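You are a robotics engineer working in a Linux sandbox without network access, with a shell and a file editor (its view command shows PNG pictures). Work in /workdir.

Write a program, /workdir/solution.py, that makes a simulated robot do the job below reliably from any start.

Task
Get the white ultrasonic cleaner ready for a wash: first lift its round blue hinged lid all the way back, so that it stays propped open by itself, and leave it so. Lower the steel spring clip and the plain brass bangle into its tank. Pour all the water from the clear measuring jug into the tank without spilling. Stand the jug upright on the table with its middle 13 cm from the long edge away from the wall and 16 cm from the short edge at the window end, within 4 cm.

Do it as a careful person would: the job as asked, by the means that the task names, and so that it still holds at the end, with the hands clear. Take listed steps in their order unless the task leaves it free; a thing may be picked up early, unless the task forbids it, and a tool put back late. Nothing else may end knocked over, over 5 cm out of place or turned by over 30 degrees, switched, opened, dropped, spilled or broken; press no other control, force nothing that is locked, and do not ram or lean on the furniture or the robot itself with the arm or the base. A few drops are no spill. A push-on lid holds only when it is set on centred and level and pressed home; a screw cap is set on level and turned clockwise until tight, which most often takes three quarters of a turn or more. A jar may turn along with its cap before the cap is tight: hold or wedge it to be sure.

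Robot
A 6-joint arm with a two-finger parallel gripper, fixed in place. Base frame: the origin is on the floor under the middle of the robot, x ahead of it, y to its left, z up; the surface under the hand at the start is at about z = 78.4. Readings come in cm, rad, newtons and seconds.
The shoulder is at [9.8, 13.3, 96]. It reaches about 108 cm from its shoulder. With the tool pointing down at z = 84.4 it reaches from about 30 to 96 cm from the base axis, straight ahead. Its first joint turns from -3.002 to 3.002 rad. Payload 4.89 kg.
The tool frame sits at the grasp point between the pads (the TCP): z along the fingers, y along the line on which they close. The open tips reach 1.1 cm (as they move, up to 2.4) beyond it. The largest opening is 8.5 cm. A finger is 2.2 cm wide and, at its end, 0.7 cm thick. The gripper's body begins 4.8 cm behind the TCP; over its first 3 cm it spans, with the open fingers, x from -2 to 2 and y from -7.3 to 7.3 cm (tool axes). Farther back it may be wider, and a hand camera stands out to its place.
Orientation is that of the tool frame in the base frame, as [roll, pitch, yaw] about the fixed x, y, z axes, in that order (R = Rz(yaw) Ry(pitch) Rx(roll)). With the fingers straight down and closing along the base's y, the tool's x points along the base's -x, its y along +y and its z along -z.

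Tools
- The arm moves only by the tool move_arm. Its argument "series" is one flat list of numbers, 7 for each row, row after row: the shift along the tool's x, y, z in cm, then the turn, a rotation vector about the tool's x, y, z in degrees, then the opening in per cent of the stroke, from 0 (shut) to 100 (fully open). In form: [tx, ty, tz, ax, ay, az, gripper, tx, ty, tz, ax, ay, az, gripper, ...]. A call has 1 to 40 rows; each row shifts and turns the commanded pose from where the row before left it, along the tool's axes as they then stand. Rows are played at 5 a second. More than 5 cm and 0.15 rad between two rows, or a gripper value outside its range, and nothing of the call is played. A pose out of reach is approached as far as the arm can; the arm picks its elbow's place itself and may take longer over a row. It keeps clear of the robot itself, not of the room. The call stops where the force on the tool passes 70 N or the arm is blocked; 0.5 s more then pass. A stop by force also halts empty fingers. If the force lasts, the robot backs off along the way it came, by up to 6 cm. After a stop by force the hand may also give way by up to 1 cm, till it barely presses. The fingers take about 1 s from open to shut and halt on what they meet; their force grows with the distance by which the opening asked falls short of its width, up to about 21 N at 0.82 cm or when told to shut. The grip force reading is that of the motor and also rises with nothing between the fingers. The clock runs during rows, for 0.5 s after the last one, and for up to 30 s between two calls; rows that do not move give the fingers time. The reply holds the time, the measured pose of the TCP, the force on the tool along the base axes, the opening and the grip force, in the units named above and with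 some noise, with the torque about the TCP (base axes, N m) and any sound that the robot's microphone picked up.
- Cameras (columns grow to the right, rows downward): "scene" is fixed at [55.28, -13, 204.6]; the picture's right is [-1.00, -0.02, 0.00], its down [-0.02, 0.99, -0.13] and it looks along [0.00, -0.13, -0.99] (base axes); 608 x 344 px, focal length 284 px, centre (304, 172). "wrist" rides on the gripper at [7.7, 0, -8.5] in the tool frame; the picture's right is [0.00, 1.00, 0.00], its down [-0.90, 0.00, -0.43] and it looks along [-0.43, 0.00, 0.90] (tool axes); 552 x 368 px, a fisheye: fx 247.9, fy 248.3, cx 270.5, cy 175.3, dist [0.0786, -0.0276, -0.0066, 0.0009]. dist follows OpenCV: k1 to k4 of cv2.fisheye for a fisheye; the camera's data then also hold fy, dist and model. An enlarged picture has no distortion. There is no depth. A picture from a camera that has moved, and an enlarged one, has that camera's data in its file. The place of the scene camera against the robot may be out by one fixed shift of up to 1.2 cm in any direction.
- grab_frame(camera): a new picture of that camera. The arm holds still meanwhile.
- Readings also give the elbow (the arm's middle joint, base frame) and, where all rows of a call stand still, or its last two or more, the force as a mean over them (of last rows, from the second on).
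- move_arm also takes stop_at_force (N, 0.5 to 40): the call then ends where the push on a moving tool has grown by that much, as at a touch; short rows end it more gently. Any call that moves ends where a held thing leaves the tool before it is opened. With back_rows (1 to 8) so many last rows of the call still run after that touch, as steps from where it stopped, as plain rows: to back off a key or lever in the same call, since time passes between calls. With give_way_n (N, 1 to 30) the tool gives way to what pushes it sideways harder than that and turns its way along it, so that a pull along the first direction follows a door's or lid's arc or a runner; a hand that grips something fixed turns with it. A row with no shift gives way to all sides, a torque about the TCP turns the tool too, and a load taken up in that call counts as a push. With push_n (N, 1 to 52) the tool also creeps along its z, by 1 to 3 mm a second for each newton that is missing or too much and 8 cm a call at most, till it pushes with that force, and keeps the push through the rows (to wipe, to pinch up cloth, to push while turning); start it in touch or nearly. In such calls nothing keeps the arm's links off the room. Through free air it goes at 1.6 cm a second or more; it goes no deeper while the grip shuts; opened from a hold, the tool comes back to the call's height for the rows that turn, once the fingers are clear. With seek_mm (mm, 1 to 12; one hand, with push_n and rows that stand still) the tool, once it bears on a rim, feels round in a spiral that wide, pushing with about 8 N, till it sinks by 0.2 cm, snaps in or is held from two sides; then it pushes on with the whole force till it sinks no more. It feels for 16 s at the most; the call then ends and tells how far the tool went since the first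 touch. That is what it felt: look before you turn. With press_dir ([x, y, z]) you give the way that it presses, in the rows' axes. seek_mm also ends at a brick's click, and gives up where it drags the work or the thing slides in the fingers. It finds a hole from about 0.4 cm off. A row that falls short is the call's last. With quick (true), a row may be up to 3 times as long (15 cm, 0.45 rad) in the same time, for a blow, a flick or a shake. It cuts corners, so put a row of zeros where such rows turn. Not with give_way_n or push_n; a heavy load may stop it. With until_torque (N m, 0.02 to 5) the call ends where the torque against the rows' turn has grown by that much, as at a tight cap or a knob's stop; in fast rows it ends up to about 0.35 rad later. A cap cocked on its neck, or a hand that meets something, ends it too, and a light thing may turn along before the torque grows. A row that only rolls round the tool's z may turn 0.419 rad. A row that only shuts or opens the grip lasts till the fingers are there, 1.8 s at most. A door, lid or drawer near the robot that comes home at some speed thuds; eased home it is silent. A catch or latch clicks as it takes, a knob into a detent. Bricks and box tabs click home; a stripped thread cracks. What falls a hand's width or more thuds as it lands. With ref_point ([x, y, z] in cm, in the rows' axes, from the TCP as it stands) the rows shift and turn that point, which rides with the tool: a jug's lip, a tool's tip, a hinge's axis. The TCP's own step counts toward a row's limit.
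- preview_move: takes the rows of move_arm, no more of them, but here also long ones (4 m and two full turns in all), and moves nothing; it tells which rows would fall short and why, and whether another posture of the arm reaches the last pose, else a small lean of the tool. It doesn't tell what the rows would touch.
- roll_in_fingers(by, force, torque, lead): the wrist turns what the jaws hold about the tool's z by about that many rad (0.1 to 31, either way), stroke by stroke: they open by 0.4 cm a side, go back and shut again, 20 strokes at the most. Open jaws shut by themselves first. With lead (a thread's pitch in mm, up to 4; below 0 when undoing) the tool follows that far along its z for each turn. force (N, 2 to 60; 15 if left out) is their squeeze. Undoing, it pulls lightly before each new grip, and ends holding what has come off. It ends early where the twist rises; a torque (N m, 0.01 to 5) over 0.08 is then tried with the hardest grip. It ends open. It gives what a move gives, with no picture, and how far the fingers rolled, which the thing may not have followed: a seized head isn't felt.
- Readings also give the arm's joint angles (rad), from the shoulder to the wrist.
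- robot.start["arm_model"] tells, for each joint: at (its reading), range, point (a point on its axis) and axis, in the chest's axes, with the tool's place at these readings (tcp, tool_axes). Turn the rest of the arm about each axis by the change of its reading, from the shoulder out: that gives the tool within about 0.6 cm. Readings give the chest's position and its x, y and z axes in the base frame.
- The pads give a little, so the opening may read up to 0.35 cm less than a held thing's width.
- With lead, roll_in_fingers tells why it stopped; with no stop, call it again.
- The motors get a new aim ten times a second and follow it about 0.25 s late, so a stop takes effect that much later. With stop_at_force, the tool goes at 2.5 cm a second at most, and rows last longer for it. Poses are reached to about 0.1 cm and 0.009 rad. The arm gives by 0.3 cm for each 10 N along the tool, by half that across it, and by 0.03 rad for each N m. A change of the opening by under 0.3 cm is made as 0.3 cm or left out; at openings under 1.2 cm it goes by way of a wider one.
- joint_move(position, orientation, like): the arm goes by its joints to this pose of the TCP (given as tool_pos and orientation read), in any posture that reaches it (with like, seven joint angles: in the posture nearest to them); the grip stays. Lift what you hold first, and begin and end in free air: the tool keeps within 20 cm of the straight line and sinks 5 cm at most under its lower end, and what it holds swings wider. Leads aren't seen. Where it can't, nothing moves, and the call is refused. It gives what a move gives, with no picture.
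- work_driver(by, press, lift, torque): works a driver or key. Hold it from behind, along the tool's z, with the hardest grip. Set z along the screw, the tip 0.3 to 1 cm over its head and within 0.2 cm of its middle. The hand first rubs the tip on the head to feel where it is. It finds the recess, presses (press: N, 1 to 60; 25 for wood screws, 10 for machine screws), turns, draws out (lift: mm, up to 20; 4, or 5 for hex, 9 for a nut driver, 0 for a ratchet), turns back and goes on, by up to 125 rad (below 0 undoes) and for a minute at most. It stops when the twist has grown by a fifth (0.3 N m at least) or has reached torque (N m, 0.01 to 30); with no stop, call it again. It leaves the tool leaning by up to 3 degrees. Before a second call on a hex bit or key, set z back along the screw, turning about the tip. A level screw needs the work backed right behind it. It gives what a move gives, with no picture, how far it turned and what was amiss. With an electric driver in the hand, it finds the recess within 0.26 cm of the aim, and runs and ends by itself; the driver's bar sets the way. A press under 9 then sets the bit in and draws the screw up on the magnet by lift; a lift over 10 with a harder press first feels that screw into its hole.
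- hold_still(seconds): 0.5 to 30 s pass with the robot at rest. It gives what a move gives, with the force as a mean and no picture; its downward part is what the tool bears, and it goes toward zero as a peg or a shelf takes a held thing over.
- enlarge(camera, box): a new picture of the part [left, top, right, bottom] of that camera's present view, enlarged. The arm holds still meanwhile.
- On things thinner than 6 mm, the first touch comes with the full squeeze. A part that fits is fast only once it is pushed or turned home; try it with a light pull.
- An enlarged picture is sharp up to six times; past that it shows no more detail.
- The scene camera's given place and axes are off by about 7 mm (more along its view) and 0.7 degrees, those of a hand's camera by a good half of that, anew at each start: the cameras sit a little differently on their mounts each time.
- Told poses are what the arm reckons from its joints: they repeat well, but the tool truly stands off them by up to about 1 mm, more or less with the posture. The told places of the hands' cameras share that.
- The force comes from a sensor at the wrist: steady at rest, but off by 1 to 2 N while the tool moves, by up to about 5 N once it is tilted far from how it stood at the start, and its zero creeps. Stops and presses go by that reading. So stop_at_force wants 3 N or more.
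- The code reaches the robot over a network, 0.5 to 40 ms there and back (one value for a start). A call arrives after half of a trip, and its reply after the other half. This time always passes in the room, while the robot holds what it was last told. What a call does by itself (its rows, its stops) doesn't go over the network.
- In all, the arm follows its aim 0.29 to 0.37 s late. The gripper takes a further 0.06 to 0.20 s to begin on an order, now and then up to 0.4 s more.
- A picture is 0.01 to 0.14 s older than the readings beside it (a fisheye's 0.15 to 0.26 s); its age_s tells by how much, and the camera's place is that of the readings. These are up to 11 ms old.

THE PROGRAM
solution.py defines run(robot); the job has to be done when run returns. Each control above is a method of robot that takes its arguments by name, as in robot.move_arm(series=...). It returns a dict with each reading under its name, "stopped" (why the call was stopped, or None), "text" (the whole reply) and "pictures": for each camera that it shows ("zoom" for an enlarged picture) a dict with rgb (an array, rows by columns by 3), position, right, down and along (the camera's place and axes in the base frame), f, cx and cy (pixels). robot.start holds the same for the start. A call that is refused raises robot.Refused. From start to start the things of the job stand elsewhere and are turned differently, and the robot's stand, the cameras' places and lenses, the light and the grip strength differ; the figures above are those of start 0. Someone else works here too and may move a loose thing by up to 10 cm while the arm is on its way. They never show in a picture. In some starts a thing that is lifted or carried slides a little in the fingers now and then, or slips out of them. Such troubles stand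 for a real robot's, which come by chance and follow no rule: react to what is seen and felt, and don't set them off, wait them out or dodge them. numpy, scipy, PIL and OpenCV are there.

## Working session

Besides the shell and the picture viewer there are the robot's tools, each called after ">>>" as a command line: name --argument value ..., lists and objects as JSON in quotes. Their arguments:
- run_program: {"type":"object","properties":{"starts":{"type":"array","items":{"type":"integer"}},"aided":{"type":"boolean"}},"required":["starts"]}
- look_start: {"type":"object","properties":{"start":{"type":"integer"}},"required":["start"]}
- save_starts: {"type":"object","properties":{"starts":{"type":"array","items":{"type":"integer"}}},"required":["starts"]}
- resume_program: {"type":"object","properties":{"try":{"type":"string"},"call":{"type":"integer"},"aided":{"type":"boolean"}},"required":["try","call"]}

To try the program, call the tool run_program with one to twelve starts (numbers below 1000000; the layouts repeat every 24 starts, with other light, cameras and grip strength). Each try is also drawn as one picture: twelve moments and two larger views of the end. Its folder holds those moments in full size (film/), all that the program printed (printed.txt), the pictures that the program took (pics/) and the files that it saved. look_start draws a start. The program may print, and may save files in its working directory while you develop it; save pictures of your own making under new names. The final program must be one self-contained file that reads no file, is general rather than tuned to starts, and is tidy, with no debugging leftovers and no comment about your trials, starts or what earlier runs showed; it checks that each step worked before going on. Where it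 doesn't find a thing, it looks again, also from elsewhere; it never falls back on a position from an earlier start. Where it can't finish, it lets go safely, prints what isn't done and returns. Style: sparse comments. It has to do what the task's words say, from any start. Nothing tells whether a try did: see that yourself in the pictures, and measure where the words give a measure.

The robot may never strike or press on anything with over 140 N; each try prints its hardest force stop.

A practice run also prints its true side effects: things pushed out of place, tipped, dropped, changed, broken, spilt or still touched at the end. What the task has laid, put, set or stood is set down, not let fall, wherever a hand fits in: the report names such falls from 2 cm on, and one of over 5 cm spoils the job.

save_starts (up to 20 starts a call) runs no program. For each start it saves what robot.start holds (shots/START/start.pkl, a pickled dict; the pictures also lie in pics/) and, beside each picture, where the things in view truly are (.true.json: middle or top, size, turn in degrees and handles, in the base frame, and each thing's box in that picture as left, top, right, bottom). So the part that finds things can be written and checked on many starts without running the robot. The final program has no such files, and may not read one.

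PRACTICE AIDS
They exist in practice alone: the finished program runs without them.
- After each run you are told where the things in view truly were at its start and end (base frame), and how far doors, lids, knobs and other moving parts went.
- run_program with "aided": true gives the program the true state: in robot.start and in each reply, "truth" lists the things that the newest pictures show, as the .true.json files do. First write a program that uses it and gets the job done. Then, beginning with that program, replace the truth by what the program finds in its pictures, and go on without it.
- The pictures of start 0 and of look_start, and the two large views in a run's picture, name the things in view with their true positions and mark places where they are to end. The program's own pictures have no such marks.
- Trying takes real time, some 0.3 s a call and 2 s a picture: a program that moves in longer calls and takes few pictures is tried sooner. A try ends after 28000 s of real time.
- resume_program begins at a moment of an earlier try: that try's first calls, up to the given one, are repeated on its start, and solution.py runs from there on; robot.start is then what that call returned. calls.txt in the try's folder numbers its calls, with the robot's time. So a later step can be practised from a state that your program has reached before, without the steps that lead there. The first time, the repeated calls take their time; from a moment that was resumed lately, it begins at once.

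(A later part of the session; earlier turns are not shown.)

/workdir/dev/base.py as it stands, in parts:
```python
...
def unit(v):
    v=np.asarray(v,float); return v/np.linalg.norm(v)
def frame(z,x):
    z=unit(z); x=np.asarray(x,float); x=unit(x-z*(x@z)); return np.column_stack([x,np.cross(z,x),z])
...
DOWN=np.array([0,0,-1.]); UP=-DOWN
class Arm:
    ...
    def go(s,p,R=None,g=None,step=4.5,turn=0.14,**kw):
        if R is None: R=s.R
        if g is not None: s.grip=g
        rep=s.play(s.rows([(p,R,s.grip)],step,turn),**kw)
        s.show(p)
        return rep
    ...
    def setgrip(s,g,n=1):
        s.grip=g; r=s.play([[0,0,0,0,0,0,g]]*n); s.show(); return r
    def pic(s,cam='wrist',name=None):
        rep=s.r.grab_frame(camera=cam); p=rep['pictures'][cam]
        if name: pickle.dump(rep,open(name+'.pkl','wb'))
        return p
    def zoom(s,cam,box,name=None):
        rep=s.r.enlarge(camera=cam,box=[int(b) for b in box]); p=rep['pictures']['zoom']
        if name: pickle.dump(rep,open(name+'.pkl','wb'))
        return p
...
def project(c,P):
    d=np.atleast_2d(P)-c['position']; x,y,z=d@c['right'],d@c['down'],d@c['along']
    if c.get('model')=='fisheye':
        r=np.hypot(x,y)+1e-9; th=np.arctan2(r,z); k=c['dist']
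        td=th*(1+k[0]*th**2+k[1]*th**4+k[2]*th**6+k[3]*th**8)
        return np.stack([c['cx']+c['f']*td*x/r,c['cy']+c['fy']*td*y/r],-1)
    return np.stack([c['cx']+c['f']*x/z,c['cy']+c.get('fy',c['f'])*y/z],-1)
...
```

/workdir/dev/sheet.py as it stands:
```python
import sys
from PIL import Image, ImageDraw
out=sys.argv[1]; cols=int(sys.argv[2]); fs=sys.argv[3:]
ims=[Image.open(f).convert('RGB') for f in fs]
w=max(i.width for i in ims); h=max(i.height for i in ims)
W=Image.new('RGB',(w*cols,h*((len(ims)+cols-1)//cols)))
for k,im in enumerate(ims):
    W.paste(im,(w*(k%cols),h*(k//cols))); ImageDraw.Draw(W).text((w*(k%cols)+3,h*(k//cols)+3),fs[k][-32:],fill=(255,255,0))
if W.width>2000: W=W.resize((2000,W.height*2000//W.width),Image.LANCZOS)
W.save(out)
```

```bash
cd /workdir; grep -E "^t |STOP|ft_force" runs/005_start0/printed.txt | head -42| cut -c1-150; python3 dev/sheet.py pics/a.png 3 $(ls runs/005_start0/pics/*zoom*.png | head -9);  ls runs/005_start0/pics/*zoom*.png
```

```text
t 3.3 p [73.75, 18.66, 87.98] err [-0.06 -0.05  0.02] F [0.1, -1.3, -0.2] T [0.14, -0.02, -0.02] op 8.51 0.0 q [-0.122, 0.571, 0.0, 1.669, 2.3, 0.988,
t 6.2 p [70.01, 26.06, 99.96] err [ 0.01  0.06 -0.04] F [0.2, -0.2, -0.1] T [0.03, 0.02, 0.0] op 8.51 0.0 q [0.192, 0.48, 0.0, 1.337, 1.824, 1.571, 0.
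t 9.0 p [73.77, 33.85, 87.96] err [-0.04 -0.04 -0.  ] F [0.0, 1.4, 0.0] T [-0.16, -0.02, 0.03] op 8.51 0.0 q [0.459, 0.866, 0.0, 1.068, 1.778, 2.14, 1
t 12.0 p [49.96, 0.03, 108.13] err [-0.04  0.03  0.13] F [-0.2, 0.4, -0.1] T [-0.04, -0.02, 0.01] op 8.51 0.0 q [-0.311, -0.164, 0.0, 1.878, 1.714, 1.
t 14.9 p [54.68, -8.21, 96.69] err [-0.04 -0.05  0.03] F [0.1, 0.9, 0.5] T [-0.07, 0.04, 0.02] op 8.51 0.0 q [-0.129, 0.127, 0.0, 2.239, 2.765, 2.253,
t 17.8 p [44.96, -23.93, 104.01] err [-0.04  0.07  0.01] F [0.2, 0.9, 0.1] T [-0.12, 0.04, 0.0] op 8.51 0.1 q [-0.85, -0.099, 0.0, 1.93, 1.831, 1.567,
t 19.6 p [48.44, -45.76, 98.23] err [ 0.01 -0.06  0.02] F [-0.6, -0.6, -0.1] T [0.03, -0.11, 0.06] op 8.51 0.0 q [-1.309, 0.236, 0.0, 1.979, 2.443, 0.
t 20.9 p [50.45, -52.4, 99.72] err [-0.02  0.05 -0.05] F [-0.2, -0.6, -0.2] T [0.04, -0.06, 0.03] op 8.51 0.1 q [-1.299, 0.424, 0.0, 1.562, 1.937, 0.8
t 23.4 p [59.63, -34.82, 105.9] err [ 0.06 -0.05 -0.03] F [-0.1, 0.0, 0.5] T [0.0, -0.01, 0.03] op 8.51 0.0 q [-0.785, 0.183, 0.0, 1.716, 2.25, 1.576,
t 25.5 p [32.91, -45.08, 100.01] err [-0.09 -0.08  0.01] F [-0.6, -0.2, 0.1] T [0.02, -0.07, 0.01] op 8.51 0.0 q [-1.293, 0.098, 0.0, 1.841, 1.939, 1.
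t 26.4 p [32.96, -45.03, 100.01] err None F [-0.5, -0.4, 0.2] T [0.07, -0.06, 0.01] op 8.51 0.1 q [-1.288, 0.099, 0.0, 1.838, 1.936, 1.573, -1.29]
t 28.0 p [32.99, -44.95, 82.01] err [-0.01  0.05  0.01] F [0.2, 0.2, -0.1] T [-0.04, 0.02, 0.03] op 8.51 0.1 q [-1.288, 0.36, 0.0, 2.063, 2.421, 1.573
STOP stopped in row 13: the force on the tool changed by as much as was asked; the commanded pose now lies on the row's line, as far along as the tool
t 31.0 p [33.02, -45.05, 79.08] err [ 0.02 -0.05  1.08] F [0.2, -0.2, 0.6] T [-0.02, 0.03, 0.02] op 8.51 0.1 q [-1.288, 0.424, 0.0, 2.079, 2.501, 1.57
ft_force: [0.2, -0.2, 0.6]
t 32.1 p [32.99, -44.96, 84.0] err [-0.01  0.04  0.  ] F [-0.3, 0.1, 0.2] T [-0.03, -0.05, -0.01] op 8.51 0.1 q [-1.292, 0.319, 0.0, 2.054, 2.375, 1.5
t 33.6 p [33.0, -44.97, 84.0] err None F [-0.2, 0.4, 0.0] T [-0.06, -0.03, -0.01] op 4.2 0.0 q [-1.292, 0.319, 0.0, 2.053, 2.374, 1.564, -1.292]
t 34.4 p [33.02, -45.01, 82.01] err [ 0.02 -0.01  0.01] F [0.1, 0.0, 0.3] T [0.0, 0.02, 0.03] op 4.2 0.1 q [-1.288, 0.361, 0.0, 2.066, 2.429, 1.573, -
STOP stopped in row 8: the force on the tool changed by as much as was asked; the commanded pose now lies on the row's line, as far along as the tool 
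t 36.6 p [33.02, -44.99, 80.23] err [0.02 0.01 2.23] F [0.3, -0.4, 0.9] T [0.04, 0.05, 0.01] op 4.25 0.1 q [-1.286, 0.396, 0.0, 2.079, 2.48, 1.573, -1
ft_force: [0.3, -0.4, 0.9]
t 37.4 p [32.93, -45.0, 84.02] err [-0.07  0.    0.02] F [0.3, -0.4, 0.1] T [0.06, 0.04, 0.0] op 4.25 0.0 q [-1.29, 0.321, 0.0, 2.049, 2.367, 1.571, -
t 38.7 p [32.94, -44.99, 84.04] err None F [0.1, -0.1, -0.3] T [0.01, 0.01, 0.0] op 2.53 0.1 q [-1.29, 0.321, 0.0, 2.047, 2.365, 1.571, -1.293]
t 39.6 p [33.06, -44.98, 81.97] err [ 0.06  0.02 -0.03] F [-0.2, 0.0, 0.3] T [-0.01, -0.04, 0.02] op 2.53 0.0 q [-1.288, 0.363, 0.0, 2.061, 2.419, 1.5
STOP stopped in row 8: the force on the tool changed by as much as was asked; the commanded pose now lies on the row's line, as far along as the tool 
t 41.7 p [33.07, -45.08, 80.38] err [ 0.07 -0.08  2.38] F [0.1, 0.3, 0.9] T [-0.04, 0.04, 0.02] op 2.53 0.1 q [-1.288, 0.396, 0.0, 2.07, 2.463, 1.571,
ft_force: [0.1, 0.3, 0.9]
t 42.5 p [32.98, -44.95, 83.98] err [-0.02  0.05 -0.02] F [0.4, -0.3, -0.5] T [0.04, 0.04, -0.01] op 2.53 0.1 q [-1.288, 0.319, 0.0, 2.056, 2.381, 1.5
t 43.8 p [32.97, -44.94, 83.99] err None F [0.4, -0.2, -0.6] T [0.03, 0.05, 0.0] op 0.0 15.5 q [-1.288, 0.319, 0.0, 2.056, 2.381, 1.573, -1.281]
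t 44.6 p [32.99, -44.95, 82.02] err [-0.01  0.05  0.02] F [0.0, 0.2, 0.3] T [-0.04, -0.01, 0.01] op 0.0 16.1 q [-1.288, 0.36, 0.0, 2.063, 2.421, 1.571
STOP stopped in row 8: the force on the tool changed by as much as was asked; the commanded pose now lies on the row's line, as far along as the tool 
t 46.8 p [33.0, -45.07, 80.39] err [ 0.   -0.07  2.39] F [0.0, -0.3, 0.7] T [0.03, 0.02, 0.02] op 0.0 15.6 q [-1.29, 0.394, 0.0, 2.072, 2.464, 1.571, 
ft_force: [0.0, -0.3, 0.7]
t 47.6 p [32.99, -44.9, 83.98] err [-0.01  0.1  -0.02] F [0.1, 0.1, -0.2] T [-0.03, 0.0, -0.01] op 0.0 15.5 q [-1.288, 0.319, 0.0, 2.056, 2.381, 1.573
t 49.7 p [44.84, -24.04, 100.14] err [-0.16 -0.04  0.14] F [-0.2, -0.2, -0.3] T [0.03, -0.05, 0.0] op 4.64 0.0 q [-0.852, -0.068, 0.0, 2.005, 1.939, 1
t 51.4 p [49.44, -23.97, 94.13] err [ 0.05  0.03 -0.  ] F [-0.1, -0.9, 0.5] T [0.04, -0.01, 0.11] op 4.64 0.0 q [-1.086, -0.021, 0.0, 2.44, 2.787, 0.9
t 54.1 p [52.71, -23.96, 90.3] err [ 0.1   0.04 -0.  ] F [0.2, -1.2, 0.1] T [0.08, -0.01, 0.13] op 4.64 0.1 q [-1.004, 0.166, 0.0, 2.416, 3.004, 0.998
t 55.4 p [52.69, -24.08, 90.33] err None F [-0.9, -3.8, 0.8] T [0.08, -0.02, 0.15] op 3.19 21.0 q [-1.005, 0.166, 0.0, 2.416, 3.005, 0.998, -0.878]
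t 56.9 p [52.97, -24.06, 93.33] err [ 0.04 -0.06 -0.04] F [2.8, -4.1, -1.5] T [-0.06, 0.13, -0.23] op 3.19 20.7 q [-0.979, 0.075, 0.0, 2.358, 2.84, 1.
t 58.4 p [53.71, -23.95, 96.24] err [-0.06  0.05 -0.1 ] F [-0.7, -3.2, -1.5] T [-0.07, 0.12, -0.19] op 3.19 20.4 q [-0.946, 0.019, 0.0, 2.286, 2.698, 
t 59.9 p [55.09, -23.97, 99.16] err [-0.03  0.03  0.03] F [-0.7, -3.4, -1.3] T [-0.01, 0.11, -0.2] op 3.19 20.6 q [-0.901, -0.003, 0.0, 2.189, 2.562, 
t 61.4 p [56.94, -23.97, 101.75] err [0.02 0.03 0.09] F [-0.6, -3.5, -1.1] T [-0.12, 0.12, 0.05] op 3.19 19.9 q [-0.85, 0.003, 0.0, 2.082, 2.45, 1.189
runs/005_start0/pics/003_zoom.png
runs/005_start0/pics/008_zoom.png
runs/005_start0/pics/013_zoom.png
runs/005_start0/pics/015_zoom.png
runs/005_start0/pics/020_zoom.png
runs/005_start0/pics/023_zoom.png
runs/005_start0/pics/027_zoom.png
runs/005_start0/pics/090_zoom.png
runs/005_start0/pics/094_zoom.png
runs/005_start0/pics/097_zoom.png
```

View /workdir/pics/a.png

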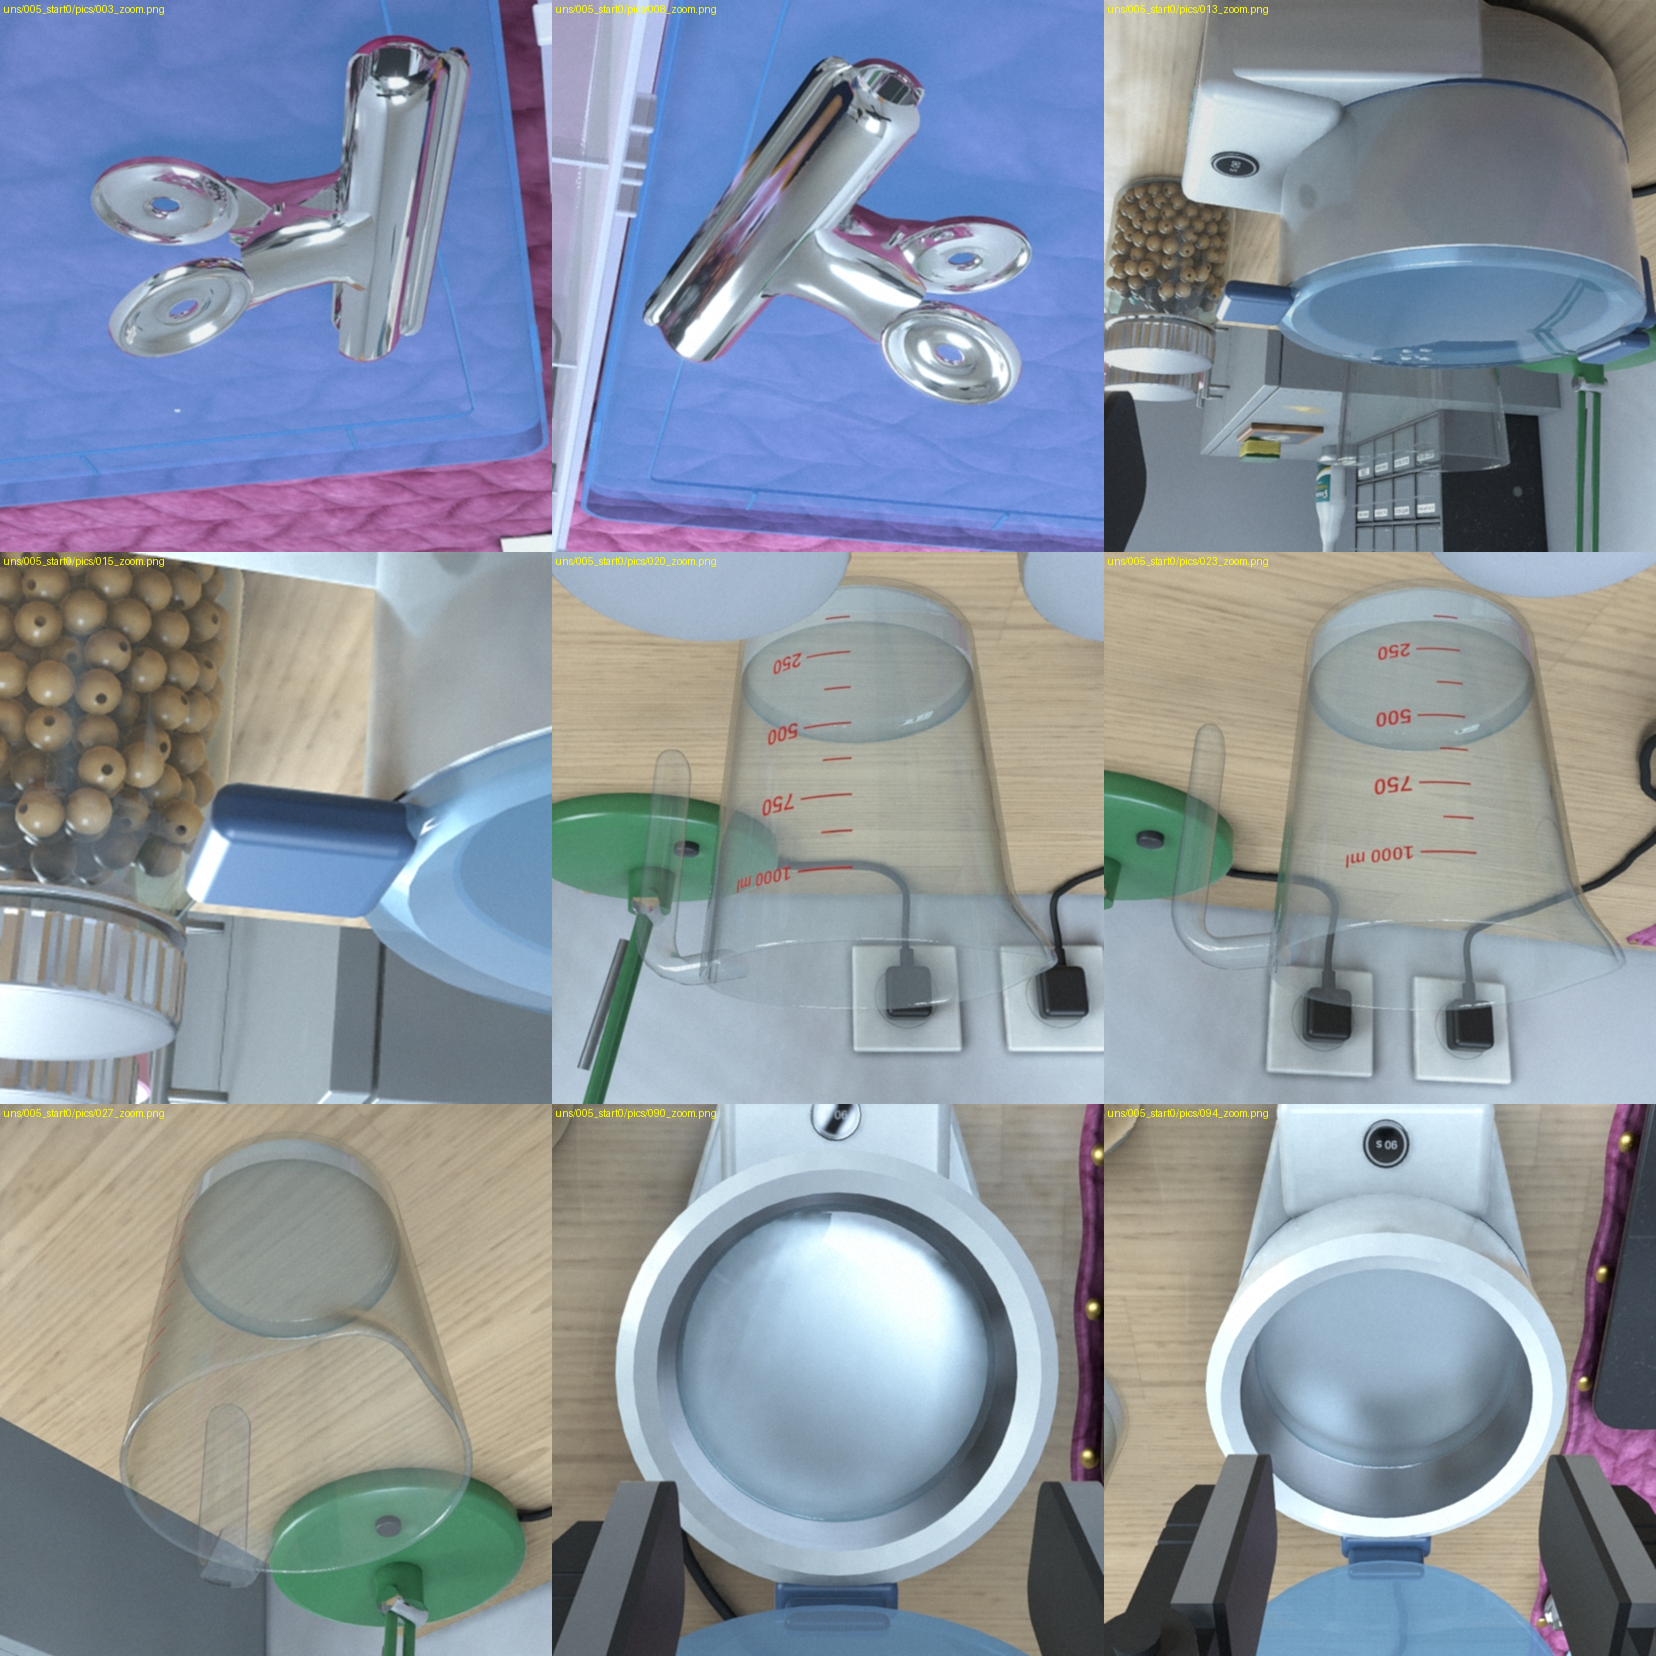

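```bash
cd /workdir; cat > dev/ov.py <<'E'
exec(open('/workdir/dev/base.py').read())
def load(f):
    if f.endswith('.png'):
        c=json.load(open(f[:-4]+'.json')); c={k:(np.array(v) if isinstance(v,list) else v) for k,v in c.items()}
        c['rgb']=cv2.imread(f)[:,:,::-1].copy(); return c
    r=pickle.load(open(f,'rb')); return list(r['pictures'].values())[0]
def ray(c,uv):
    uv=np.atleast_2d(uv).astype(float); x=(uv[:,0]-c['cx'])/c['f']; y=(uv[:,1]-c['cy'])/c.get('fy',c['f'])
    if c.get('model')=='fisheye':
        td=np.hypot(x,y)+1e-9; th=td.copy(); k=c['dist']
        for _ in range(12): th=td/(1+k[0]*th**2+k[1]*th**4+k[2]*th**6+k[3]*th**8)
        x,y,z=x/td*np.sin(th),y/td*np.sin(th),np.cos(th)
    else: z=np.ones_like(x)
    d=x[:,None]*c['right']+y[:,None]*c['down']+z[:,None]*c['along']
    return d/np.linalg.norm(d,axis=1)[:,None]
def onplane(c,uv,z):
    d=ray(c,uv); return c['position']+d*((z-c['position'][2])/d[:,2])[:,None]
def tri(cs,uvs):
    A=np.zeros((3,3)); b=np.zeros(3)
    for c,uv in zip(cs,uvs):
        d=ray(c,uv)[0]; M=np.eye(3)-np.outer(d,d); A+=M; b+=M@c['position']
    return np.linalg.solve(A,b)
def circle(c,r,n=90):
    t=np.linspace(0,2*np.pi,n); return np.array(c)+np.stack([r*np.cos(t),r*np.sin(t),0*t],-1)
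def draw(c,curves,s=1.5,col=None):
    im=cv2.resize(c['rgb'],None,fx=s,fy=s,interpolation=cv2.INTER_CUBIC)
    cols=[(255,0,0),(0,255,0),(0,0,255),(255,255,0),(255,0,255),(0,255,255)]
    for i,P in enumerate(curves):
        for u,v in (project(c,P)+0.5)*s-0.5:
            if abs(u)<1e4 and abs(v)<1e4: cv2.circle(im,(int(round(u)),int(round(v))),1,cols[i%6],-1)
    return im
def save(ims,f,cols=2):
    h=max(i.shape[0] for i in ims); w=max(i.shape[1] for i in ims); rows=(len(ims)+cols-1)//cols
    W=np.zeros((h*rows,w*cols,3),np.uint8)
    for k,i in enumerate(ims): W[h*(k//cols):h*(k//cols)+i.shape[0],w*(k%cols):w*(k%cols)+i.shape[1]]=i
    cv2.imwrite(f,W[:,:,::-1])
E
cat > dev/t2.py <<'E'
exec(open('/workdir/dev/ov.py').read())
from scipy.optimize import least_squares
import glob,itertools
fs=sorted(glob.glob('runs/005_start0/pics/*wrist.png')+glob.glob('runs/004_start0/pics/*wrist.png'))
cs=[load(f) for f in fs]
sift=cv2.SIFT_create(1500,contrastThreshold=0.02)
ft=[sift.detectAndCompute(cv2.cvtColor(c['rgb'],cv2.COLOR_RGB2GRAY),None) for c in cs]
def ax(c): return np.column_stack([c['right'],c['down'],c['along']])
M=[]
for i,j in itertools.combinations(range(len(cs)),2):
    if np.linalg.norm(cs[i]['position']-cs[j]['position'])<5: continue
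    m=cv2.BFMatcher().knnMatch(ft[i][1],ft[j][1],k=2)
    m=[a for a,b in m if a.distance<0.7*b.distance]
    if len(m)<8: continue
    u=np.array([ft[i][0][a.queryIdx].pt for a in m]); v=np.array([ft[j][0][a.trainIdx].pt for a in m])
    k=np.linalg.norm(u-v,axis=1)>8
    if k.sum()<5: continue
    M.append((i,j,ray(cs[i],u[k])@ax(cs[i]),ray(cs[j],v[k])@ax(cs[j])))
def res(x):
    D=Rot.from_rotvec(x[3:]).as_matrix(); out=[]
    for i,j,a,b in M:
        A,B=ax(cs[i]),ax(cs[j]); a=a@(A@D).T; b=b@(B@D).T
        t=unit(cs[i]['position']+A@x[:3]-cs[j]['position']-B@x[:3])
        e=np.cross(a,b)@t; out.append(250*e/np.sqrt((np.cross(a,t)**2).sum(1)+(np.cross(b,t)**2).sum(1)))
    return np.concatenate(out)
r=least_squares(res,np.zeros(6),loss='cauchy',f_scale=1.,x_scale=[1,1,1,.02,.02,.02]); r=least_squares(res,r.x,loss='cauchy',f_scale=.3,x_scale=[1,1,1,.02,.02,.02])
print(len(r.fun),r.x[:3],np.degrees(r.x[3:]),np.median(abs(res(np.zeros(6)))),np.median(abs(r.fun)))
np.save('dev/cal0.npy',r.x)
E
python3 dev/t2.py
```

```text
16568 [-0.66416261  0.4837797   0.55031222] [-0.00929046  0.62125338  0.00775468] 2.6360330791698106 2.1502464166837125
```

```bash
cd /workdir; python3 - <<'E'
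s=open('dev/t2.py').read()
s=s.replace("cs=[load(f) for f in fs]","fs=[f for f in fs if not 30<int(f.split('/')[-1][:3])<86]; print(fs)\ncs=[load(f) for f in fs]")
s=s.replace("k=np.linalg.norm(u-v,axis=1)>8","k=(np.linalg.norm(u-v,axis=1)>8)&(u[:,1]<215)&(v[:,1]<215)")
s+="""
k=0
for i,j,a,b in M:
    print(i,j,len(a),np.median(abs(r.fun[k:k+len(a)])).round(2),end=' | '); k+=len(a)
"""
open('dev/t2.py','w').write(s)
E
python3 dev/t2.py
```

```text
['runs/004_start0/pics/000_wrist.png', 'runs/004_start0/pics/003_wrist.png', 'runs/004_start0/pics/006_wrist.png', 'runs/004_start0/pics/011_wrist.png', 'runs/004_start0/pics/014_wrist.png', 'runs/004_start0/pics/018_wrist.png', 'runs/004_start0/pics/021_wrist.png', 'runs/004_start0/pics/024_wrist.png', 'runs/005_start0/pics/000_wrist.png', 'runs/005_start0/pics/002_wrist.png', 'runs/005_start0/pics/007_wrist.png', 'runs/005_start0/pics/012_wrist.png', 'runs/005_start0/pics/014_wrist.png', 'runs/005_start0/pics/019_wrist.png', 'runs/005_start0/pics/022_wrist.png', 'runs/005_start0/pics/026_wrist.png', 'runs/005_start0/pics/089_wrist.png', 'runs/005_start0/pics/093_wrist.png', 'runs/005_start0/pics/096_wrist.png']
1567 [-0.4983254   0.61551202  0.25270502] [-0.30947411  0.46806778  0.32594888] 1.4207773821273897 0.9246362892025674
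0 1 15 20.33 | 0 3 14 0.65 | 0 4 12 0.8 | 0 5 5 0.31 | 0 6 13 8.7 | 0 11 9 17.06 | 0 12 7 12.47 | 0 14 10 22.57 | 0 15 6 3.9 | 0 16 8 0.61 | 0 17 18 0.45 | 0 18 16 1.46 | 1 2 73 1.22 | 1 3 5 41.2 | 1 4 5 49.95 | 1 8 10 1.54 | 1 9 5 29.02 | 1 13 10 68.35 | 1 14 5 28.36 | 1 15 6 91.54 | 1 16 6 10.32 | 1 17 6 27.81 | 1 18 7 24.72 | 2 8 5 1.41 | 2 9 5 9.65 | 2 12 5 136.5 | 2 13 6 63.3 | 2 16 5 16.62 | 2 18 8 119.63 | 3 4 36 0.21 | 3 5 12 0.4 | 3 6 26 0.84 | 3 7 5 71.69 | 3 8 21 0.65 | 3 11 9 61.13 | 3 13 14 1.2 | 3 14 8 2.48 | 3 15 13 6.14 | 3 16 45 0.52 | 3 17 101 0.48 | 4 5 46 0.57 | 4 6 13 2.4 | 4 7 6 44.02 | 4 8 8 0.35 | 4 14 5 7.4 | 4 15 11 44.98 | 4 17 59 0.31 | 4 18 8 90.78 | 5 6 15 0.87 | 5 8 6 0.88 | 5 14 8 10.66 | 5 15 9 1.13 | 5 16 45 1.0 | 5 17 26 0.3 | 5 18 7 69.54 | 6 11 5 80.37 | 6 12 7 60.43 | 6 13 18 1.14 | 6 14 12 2.38 | 6 15 9 0.11 | 6 16 15 13.67 | 6 17 33 0.28 | 6 18 7 67.93 | 7 16 9 99.86 | 7 17 6 65.69 | 8 11 9 17.06 | 8 12 7 12.47 | 8 14 10 22.57 | 8 15 6 3.9 | 8 16 8 0.61 | 8 17 18 0.45 | 8 18 16 1.46 | 9 13 5 117.96 | 9 16 5 109.33 | 10 11 6 147.59 | 10 18 5 144.01 | 11 13 10 26.12 | 11 15 6 55.03 | 11 16 11 81.65 | 11 18 87 0.41 | 12 15 5 1.64 | 12 16 6 26.3 | 12 18 83 0.31 | 13 14 52 1.47 | 13 15 5 27.05 | 13 16 7 22.71 | 13 17 9 3.54 | 13 18 5 1.49 | 14 16 20 19.83 | 14 17 19 12.51 | 15 16 23 1.54 | 15 17 17 0.61 | 15 18 14 1.18 | 16 17 82 0.64 | 16 18 12 48.54 | 17 18 11 37.61 | 
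```

```bash
cd /workdir; cat >> dev/ov.py <<'E'
def fix(c,x):
    c=dict(c); A=np.column_stack([c['right'],c['down'],c['along']]); c['position']=c['position']+A@x[:3]
    c['right'],c['down'],c['along']=(A@Rot.from_rotvec(x[3:]).as_matrix()).T; return c
E
cat > dev/t3.py <<'E'
exec(open('/workdir/dev/ov.py').read())
x=np.load('dev/cal0.npy')
L=lambda n,r='005':fix(load(f'runs/{r}_start0/{n}.pkl'),x)
h=np.array([np.cos(np.radians(-63)),np.sin(np.radians(-63)),0])
C=np.array([70.5,-45.7,0])
ims=[]
for off in (0,):
  c0=C-h*off
  cur=[circle(c0+[0,0,92.5],6.0),circle(c0+[0,0,78],4.5),np.array([c0+h*d+[0,0,z] for d,z in [(8,86),(8,90),(8,84),(-7.5,92.5),(6,92),(9,92)]])]
  for c in (L('jug1z'),L('jug2z'),L('jug3z'),L('jug1z','004')): ims.append(draw(c,cur,1.2))
cur=[circle([63,-23.9,88.7],6.1),circle([63,-23.9,88.7],7.5),circle([63,-23.9,83],5.9)]
for n in ('tank1z','tank2z'): ims.append(draw(L(n),cur,1.2))
save(ims,'pics/a.png',3)
E
python3 dev/t3.py
```

```text
(no output)
```

View /workdir/pics/a.png

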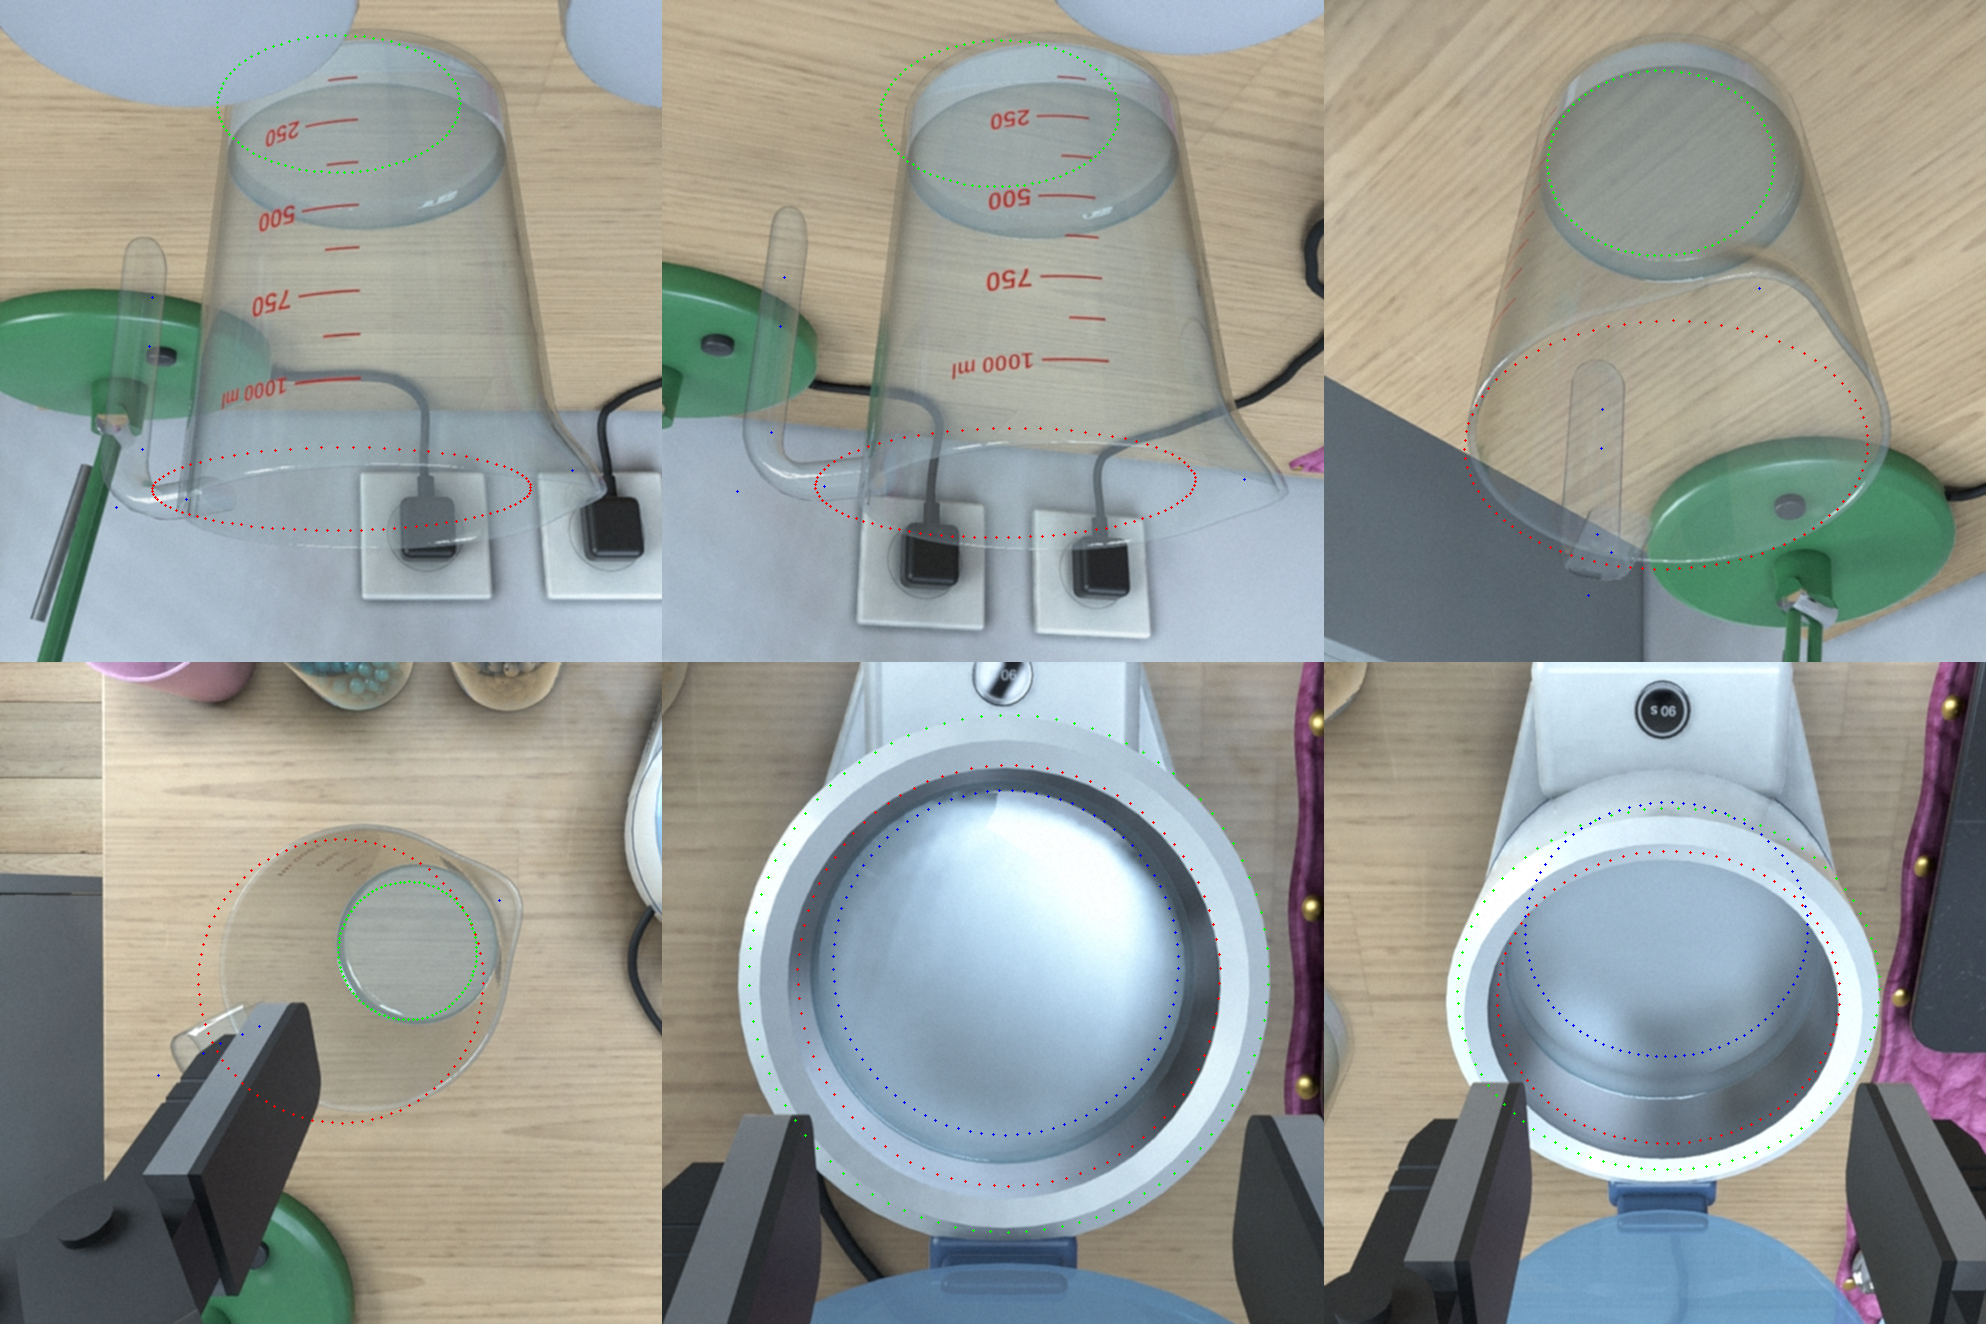

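```bash
cd /workdir; cat > dev/e3.py <<'E'
def tr(robot,name,cam='scene'):
    t=[t for t in robot.grab_frame(camera=cam)['truth'] if t['name']==name]
    print('   TRUTH',name,[{k:v for k,v in x.items() if k in('centre','yaw','tilt','foot_top_z','handles')} for x in t])
def run(robot):
    a=Arm(robot); a.grip=55
    R0=frame(DOWN,[-1,0,0])
    a.go([55,-7,112],R0)
    # clip
    ax=unit([0.98,-0.21,0]); g=np.array([75.7,26.0,0])+ax*1.6
    Rg=frame(DOWN,-ax)
    a.go(g+[0,0,100],Rg); a.go(g+[0,0,86],Rg); a.pic()
    a.go(g+[0,0,82],Rg); a.go(g+[0,0,80],Rg,step=0.3,stop_at_force=4); a.go(a.p+[0,0,0.2],Rg)
    a.setgrip(0); a.zoom('wrist',[180,130,360,310]); a.go(g+[0,0,90],Rg); a.zoom('wrist',[180,130,360,310]); tr(robot,'spring clip','wrist')
    a.go(g+[0,0,108],Rg); a.go([60,-24,110],R0); a.go([64.5,-24,96],R0); a.pic()
    a.go([64.5,-24,90],R0)
    a.go([64.5,-24,82],R0,step=0.4,stop_at_force=4); print(a.rep['text']); a.pic(); tr(robot,'spring clip','wrist')
    a.setgrip(42); a.pic(); a.go([63,-24,100],R0); a.zoom('wrist',[150,60,390,300]); tr(robot,'spring clip','wrist')
    # bangle
    b=np.array([39.5,-21.9,0]); g=b+[0,3.0,0]
    a.go(g+[0,0,100],R0,g=35); a.go(g+[0,0,82],R0); a.go(g+[0,0,80.55],R0,step=0.5); a.setgrip(0); a.zoom('wrist',[150,100,390,340])
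    a.go(g+[0,0,98],R0); a.zoom('wrist',[150,100,390,340]); tr(robot,'brass bangle','wrist')
    a.go([63,-22,98],R0); a.go([63,-22,92],R0); a.go([63,-22,82],R0,step=0.4,stop_at_force=4); print(a.rep['text']); a.pic(); tr(robot,'brass bangle','wrist')
    a.setgrip(25); a.go([62,-23,100],R0); a.zoom('wrist',[150,60,390,300]); tr(robot,'brass bangle','wrist')
    a.go([55,-24,112],R0)
E
cat dev/base.py dev/e3.py > solution.py; tail -3 runs/005_start0/calls.txt
```

```text
85 78.2 s move_arm
86 78.3 s grab_frame
87 78.3 s enlarge
```

>>> resume_program --try "runs/005_start0" --call 85 --aided true

```text
start 0: the program ran to its end; ended at 125 s after 43 calls; force stops 0; side effects: none; picture: runs/006_start0/film.png
truly, at the start (base frame, cm): lid of the ultrasonic cleaner middle [62.9, -24.0, 89.0], turned to -0.0 degrees (shut 0.0, open 102.0); ultrasonic cleaner middle [61.6, -24.0, 83.3], turned -90.0 degrees; brass bangle middle [39.5, -21.9, 78.4], turned 150.0 degrees; water jug middle [70.5, -45.7, 85.2], turned -63.0 degrees; work table middle [62.5, 25.0, 39.0], turned -90.0 degrees
truly, at the end (base frame, cm): lid of the ultrasonic cleaner middle [72.9, -23.9, 97.2], turned to 102.0 degrees (shut 0.0, open 102.0); ultrasonic cleaner middle [61.7, -23.9, 83.3], turned -90.0 degrees; water jug middle [70.5, -45.7, 85.2], turned -63.0 degrees; work table middle [62.5, 25.0, 39.0], turned -90.0 degrees; lid middle [51.5, -39.0, 87.4], turned -90.0 degrees; start key of the ultrasonic cleaner middle [53.4, -24.0, 83.1], slid to -0.0 (shut 0.0, open 0.2); jaw of the spring clip middle [61.9, -24.2, 83.7], turned to -0.0 degrees (shut 0.0, open 32.0); jar of wooden beads middle [51.5, -39.0, 82.9], turned -90.0 degrees; lid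 middle [51.5, -48.5, 87.4], turned -90.0 degrees; bead scale tare button middle [50.4, -9.0, 80.3], slid to -0.0 (shut 0.0, open 0.2); bead scale middle [59.0, -3.5, 79.3], turned -90.0 degrees; jar of turquoise glass beads middle [51.5, -48.5, 82.9], turned -90.0 degrees
truly, parts that move: lid of the ultrasonic cleaner turns from 0 (shut) to 102 (open) degrees: -0 at the start, -0 to 102 on the way, 102 at the end; jaw of the spring clip turns from 0 (shut) to 32 (open) degrees: -0 at the start, -0 to -0 on the way, -0 at the end; bead scale tare button slides from 0 (shut) to 2 (open) mm: -0 at the start, -0 to -0 on the way, -0 at the end; start key of the ultrasonic cleaner slides from 0 (shut) to 2 (open) mm: -0 at the start, -0 to -0 on the way, -0 at the end
43, 2.525, 1.574, -0.869]
t 109.8 p [39.44, -18.84, 80.49] err [-0.06  0.06 -0.06] F [0.0, -0.1, 0.3] T [0.0, -0.01, 0.02] op 2.93 0.1 q [-0.873, 0.129, 0.0, 2.464, 2.595, 1.567, -0.864]
t 111.0 p [39.47, -18.95, 80.53] err None F [0.2, 0.0, 0.2] T [-0.01, -0.01, 0.01] op 1.03 20.4 q [-0.874, 0.129, 0.0, 2.463, 2.595, 1.567, -0.866]
t 112.5 p [39.5, -18.78, 97.97] err [ 0.    0.12 -0.03] F [0.0, -0.1, -1.1] T [0.02, 0.0, 0.0] op 1.03 21.0 q [-0.867, -0.243, 0.0, 2.208, 1.965, 1.573, -0.867]
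   TRUTH brass bangle [{'centre': [39.6, -21.6, 95.8], 'yaw': 152.0, 'tilt': 0, 'foot_top_z': [95.4, 96.3]}]
t 115.3 p [63.06, -22.02, 98.18] err [ 0.06 -0.02  0.18] F [-0.2, -0.4, -0.9] T [0.06, -0.03, 0.01] op 1.03 21.2 q [-0.588, 0.312, 0.0, 1.625, 1.937, 1.573, -0.59]
t 116.3 p [62.99, -22.01, 91.94] err [-0.01 -0.01 -0.06] F [0.3, 0.2, -0.5] T [-0.01, 0.03, 0.03] op 1.03 20.6 q [-0.592, 0.374, 0.0, 1.717, 2.093, 1.566, -0.592]
STOP stopped in row 15: the force on the tool changed by as much as was asked; the commanded pose now lies on the row's line, as far along as the tool got
t 119.8 p [63.06, -22.02, 87.08] err [ 0.06 -0.02  5.08] F [-0.1, 0.6, 1.3] T [-0.01, 0.03, 0.02] op 1.03 20.9 q [-0.59, 0.438, 0.0, 1.768, 2.208, 1.566, -0.592]
t: 119.8
tool_pos: [63.06, -22.02, 87.08]
orientation: [3.14, 0.005, -3.141]
ft_force: [-0.1, 0.6, 1.3]
torque: [-0.01, 0.03, 0.02]
opening: 1.03
grip_force: 20.9
joint angles: [-0.59, 0.438, 0.0, 1.768, 2.208, 1.566, -0.592]
elbow: [21.31, -9.51, 134.48]
joints allow a turn about the tool's z of: [3.491, -2.443]
chest position: [-0.0, -0.02, 96.0]
chest axes: [[1.0, 0.0, 0.0], [0.0, 1.0, 0.0], [0.0, 0.0, 1.0]]
stopped in row 15: the force on the tool changed by as much as was asked; the commanded pose now lies on the row's line, as far along as the tool got
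   TRUTH brass bangle [{'centre': [63.2, -24.8, 85.0], 'yaw': 152.0, 'tilt': 0, 'foot_top_z': [84.6, 85.4]}]
t 122.0 p [63.07, -22.01, 87.08] err None F [0.8, 0.3, 2.6] T [-0.04, 0.06, 0.02] op 2.09 0.0 q [-0.59, 0.438, 0.0, 1.768, 2.21, 1.566, -0.592]
t 123.2 p [61.96, -23.01, 99.95] err [-0.04 -0.01 -0.05] F [-0.2, -0.2, -0.3] T [0.01, -0.02, 0.0] op 2.09 0.0 q [-0.613, 0.284, 0.0, 1.614, 1.897, 1.571, -0.614]
   TRUTH brass bangle [{'centre': [63.3, -24.8, 83.7], 'yaw': 151.0, 'tilt': 13, 'foot_top_z': [82.3, 85.2]}]
t 124.7 p [55.02, -23.98, 112.0] err [0.02 0.02 0.  ] F [0.7, -0.3, -0.1] T [0.04, 0.11, -0.01] op 2.09 0.1 q [-0.703, 0.089, 0.0, 1.536, 1.623, 1.571, -0.703]
```

```bash
cd /workdir; grep -E "^t |STOP|TRUTH" runs/006_start0/printed.txt | head -24| cut -c1-170; python3 dev/sheet.py pics/a.png 3 $(ls runs/006_start0/pics/*zoom*.png | head -9);  ls runs/006_start0/pics/; cat runs/006_start0/calls.txt | tail -3
```

```text
t 80.7 p [54.98, -7.03, 112.02] err [-0.02 -0.03  0.02] F [0.2, 0.4, -0.3] T [-0.06, 0.01, -0.01] op 4.73 0.1 q [-0.419, -0.035, 0.0, 1.663, 1.627, 1.567, -0.415]
t 83.5 p [77.24, 25.68, 99.78] err [-0.02  0.02 -0.22] F [-0.1, -0.1, 0.2] T [0.01, 0.0, 0.02] op 4.73 0.0 q [0.169, 0.654, 0.0, 1.061, 1.712, 1.574, 0.379]
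t 84.9 p [77.26, 25.65, 86.07] err [-0.   -0.01  0.07] F [0.4, -0.4, 0.1] T [0.03, 0.04, 0.01] op 4.73 0.1 q [0.166, 0.752, 0.0, 1.258, 2.012, 1.567, 0.382]
t 85.8 p [77.28, 25.64, 81.98] err [ 0.02 -0.02 -0.02] F [-0.4, 0.7, 0.0] T [-0.11, -0.05, 0.02] op 4.73 0.1 q [0.166, 0.799, 0.0, 1.292, 2.093, 1.567, 0.374]
STOP stopped in row 7: the force on the tool changed by as much as was asked; the commanded pose now lies on the row's line, as far along as the tool got
t 87.7 p [77.25, 25.64, 80.66] err [-0.01 -0.02  0.66] F [0.4, 0.1, 0.5] T [-0.04, 0.03, 0.03] op 4.75 0.1 q [0.169, 0.817, 0.0, 1.297, 2.115, 1.576, 0.375]
t 88.6 p [77.24, 25.63, 80.87] err [-0.01 -0.01  0.01] F [0.3, 0.0, -0.2] T [0.0, 0.04, 0.01] op 4.73 0.1 q [0.169, 0.813, 0.0, 1.297, 2.112, 1.576, 0.386]
t 90.0 p [77.26, 25.65, 80.92] err None F [0.2, -0.1, 1.6] T [0.11, 0.03, 0.0] op 2.31 20.8 q [0.169, 0.813, 0.0, 1.295, 2.11, 1.574, 0.384]
t 91.3 p [77.28, 25.64, 89.92] err [ 0.02 -0.02 -0.08] F [0.1, -0.2, -0.3] T [0.02, 0.0, -0.01] op 2.31 20.8 q [0.166, 0.717, 0.0, 1.215, 1.93, 1.566, 0.374]
   TRUTH spring clip [{'centre': [75.4, 26.4, 87.8], 'yaw': -87.0, 'tilt': 1, 'foot_top_z': [87.4, 88.3]}]
t 93.2 p [77.25, 25.73, 108.02] err [-0.01  0.07  0.02] F [-0.2, -0.2, -0.5] T [0.02, -0.05, 0.0] op 2.31 20.9 q [0.169, 0.642, 0.0, 0.874, 1.515, 1.574, 0.384]
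t 96.4 p [60.06, -24.08, 109.97] err [ 0.06 -0.08 -0.03] F [0.5, 0.3, -0.3] T [-0.06, 0.06, 0.0] op 2.31 20.8 q [-0.648, 0.201, 0.0, 1.459, 1.665, 1.569, -0.649]
t 97.9 p [64.5, -23.94, 95.95] err [ 0.    0.06 -0.05] F [0.2, 0.3, 0.1] T [-0.06, 0.01, 0.02] op 2.31 20.8 q [-0.6, 0.379, 0.0, 1.593, 1.97, 1.574, -0.602]
t 99.0 p [64.51, -23.99, 89.97] err [ 0.01  0.01 -0.03] F [0.4, 0.3, -0.1] T [-0.05, 0.04, 0.02] op 2.31 20.8 q [-0.604, 0.442, 0.0, 1.672, 2.114, 1.567, -0.604]
STOP stopped in row 15: the force on the tool changed by as much as was asked; the commanded pose now lies on the row's line, as far along as the tool got
t 102.4 p [64.41, -23.97, 84.91] err [-0.09  0.03  2.91] F [0.7, -0.3, 1.1] T [0.0, 0.02, 0.01] op 2.31 20.6 q [-0.604, 0.508, 0.0, 1.721, 2.231, 1.567, -0.606]
   TRUTH spring clip [{'centre': [62.6, -23.6, 82.9], 'yaw': -76.0, 'tilt': 2, 'foot_top_z': [82.4, 83.3]}]
t 103.5 p [64.4, -23.97, 84.91] err None F [0.3, -0.1, 0.1] T [0.0, 0.03, 0.02] op 3.52 0.0 q [-0.604, 0.508, 0.0, 1.721, 2.231, 1.567, -0.606]
t 105.0 p [63.08, -24.0, 99.98] err [ 0.08  0.   -0.02] F [0.6, 0.2, 0.1] T [-0.03, 0.07, 0.0] op 3.52 0.1 q [-0.614, 0.318, 0.0, 1.569, 1.883, 1.573, -0.616]
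   TRUTH spring clip []
t 106.9 p [39.59, -18.85, 100.08] err [0.09 0.05 0.08] F [0.2, -0.4, 0.1] T [0.08, 0.01, 0.01] op 2.93 0.0 q [-0.867, -0.26, 0.0, 2.164, 1.904, 1.571, -0.867]
t 108.5 p [39.45, -18.94, 81.98] err [-0.05 -0.04 -0.02] F [0.2, 0.2, 0.4] T [-0.04, 0.02, 0.03] op 2.93 0.0 q [-0.869, 0.087, 0.0, 2.443, 2.525, 1.574, -0.869]
t 109.8 p [39.44, -18.84, 80.49] err [-0.06  0.06 -0.06] F [0.0, -0.1, 0.3] T [0.0, -0.01, 0.02] op 2.93 0.1 q [-0.873, 0.129, 0.0, 2.464, 2.595, 1.567, -0.864]
t 111.0 p [39.47, -18.95, 80.53] err None F [0.2, 0.0, 0.2] T [-0.01, -0.01, 0.01] op 1.03 20.4 q [-0.874, 0.129, 0.0, 2.463, 2.595, 1.567, -0.866]
104_wrist.json
104_wrist.png
110_zoom.json
110_zoom.png
112_zoom.json
112_zoom.png
113_wrist.json
113_wrist.png
118_wrist.json
118_wrist.png
122_wrist.json
122_wrist.png
123_wrist.json
123_wrist.png
125_wrist.json
125_wrist.png
127_zoom.json
127_zoom.png
128_wrist.json
128_wrist.png
134_zoom.json
134_zoom.png
136_zoom.json
136_zoom.png
137_wrist.json
137_wrist.png
142_wrist.json
142_wrist.png
143_wrist.json
143_wrist.png
147_zoom.json
147_zoom.png
148_wrist.json
148_wrist.png
126 123.2 s enlarge
127 123.3 s grab_frame
128 124.7 s move_arm
```

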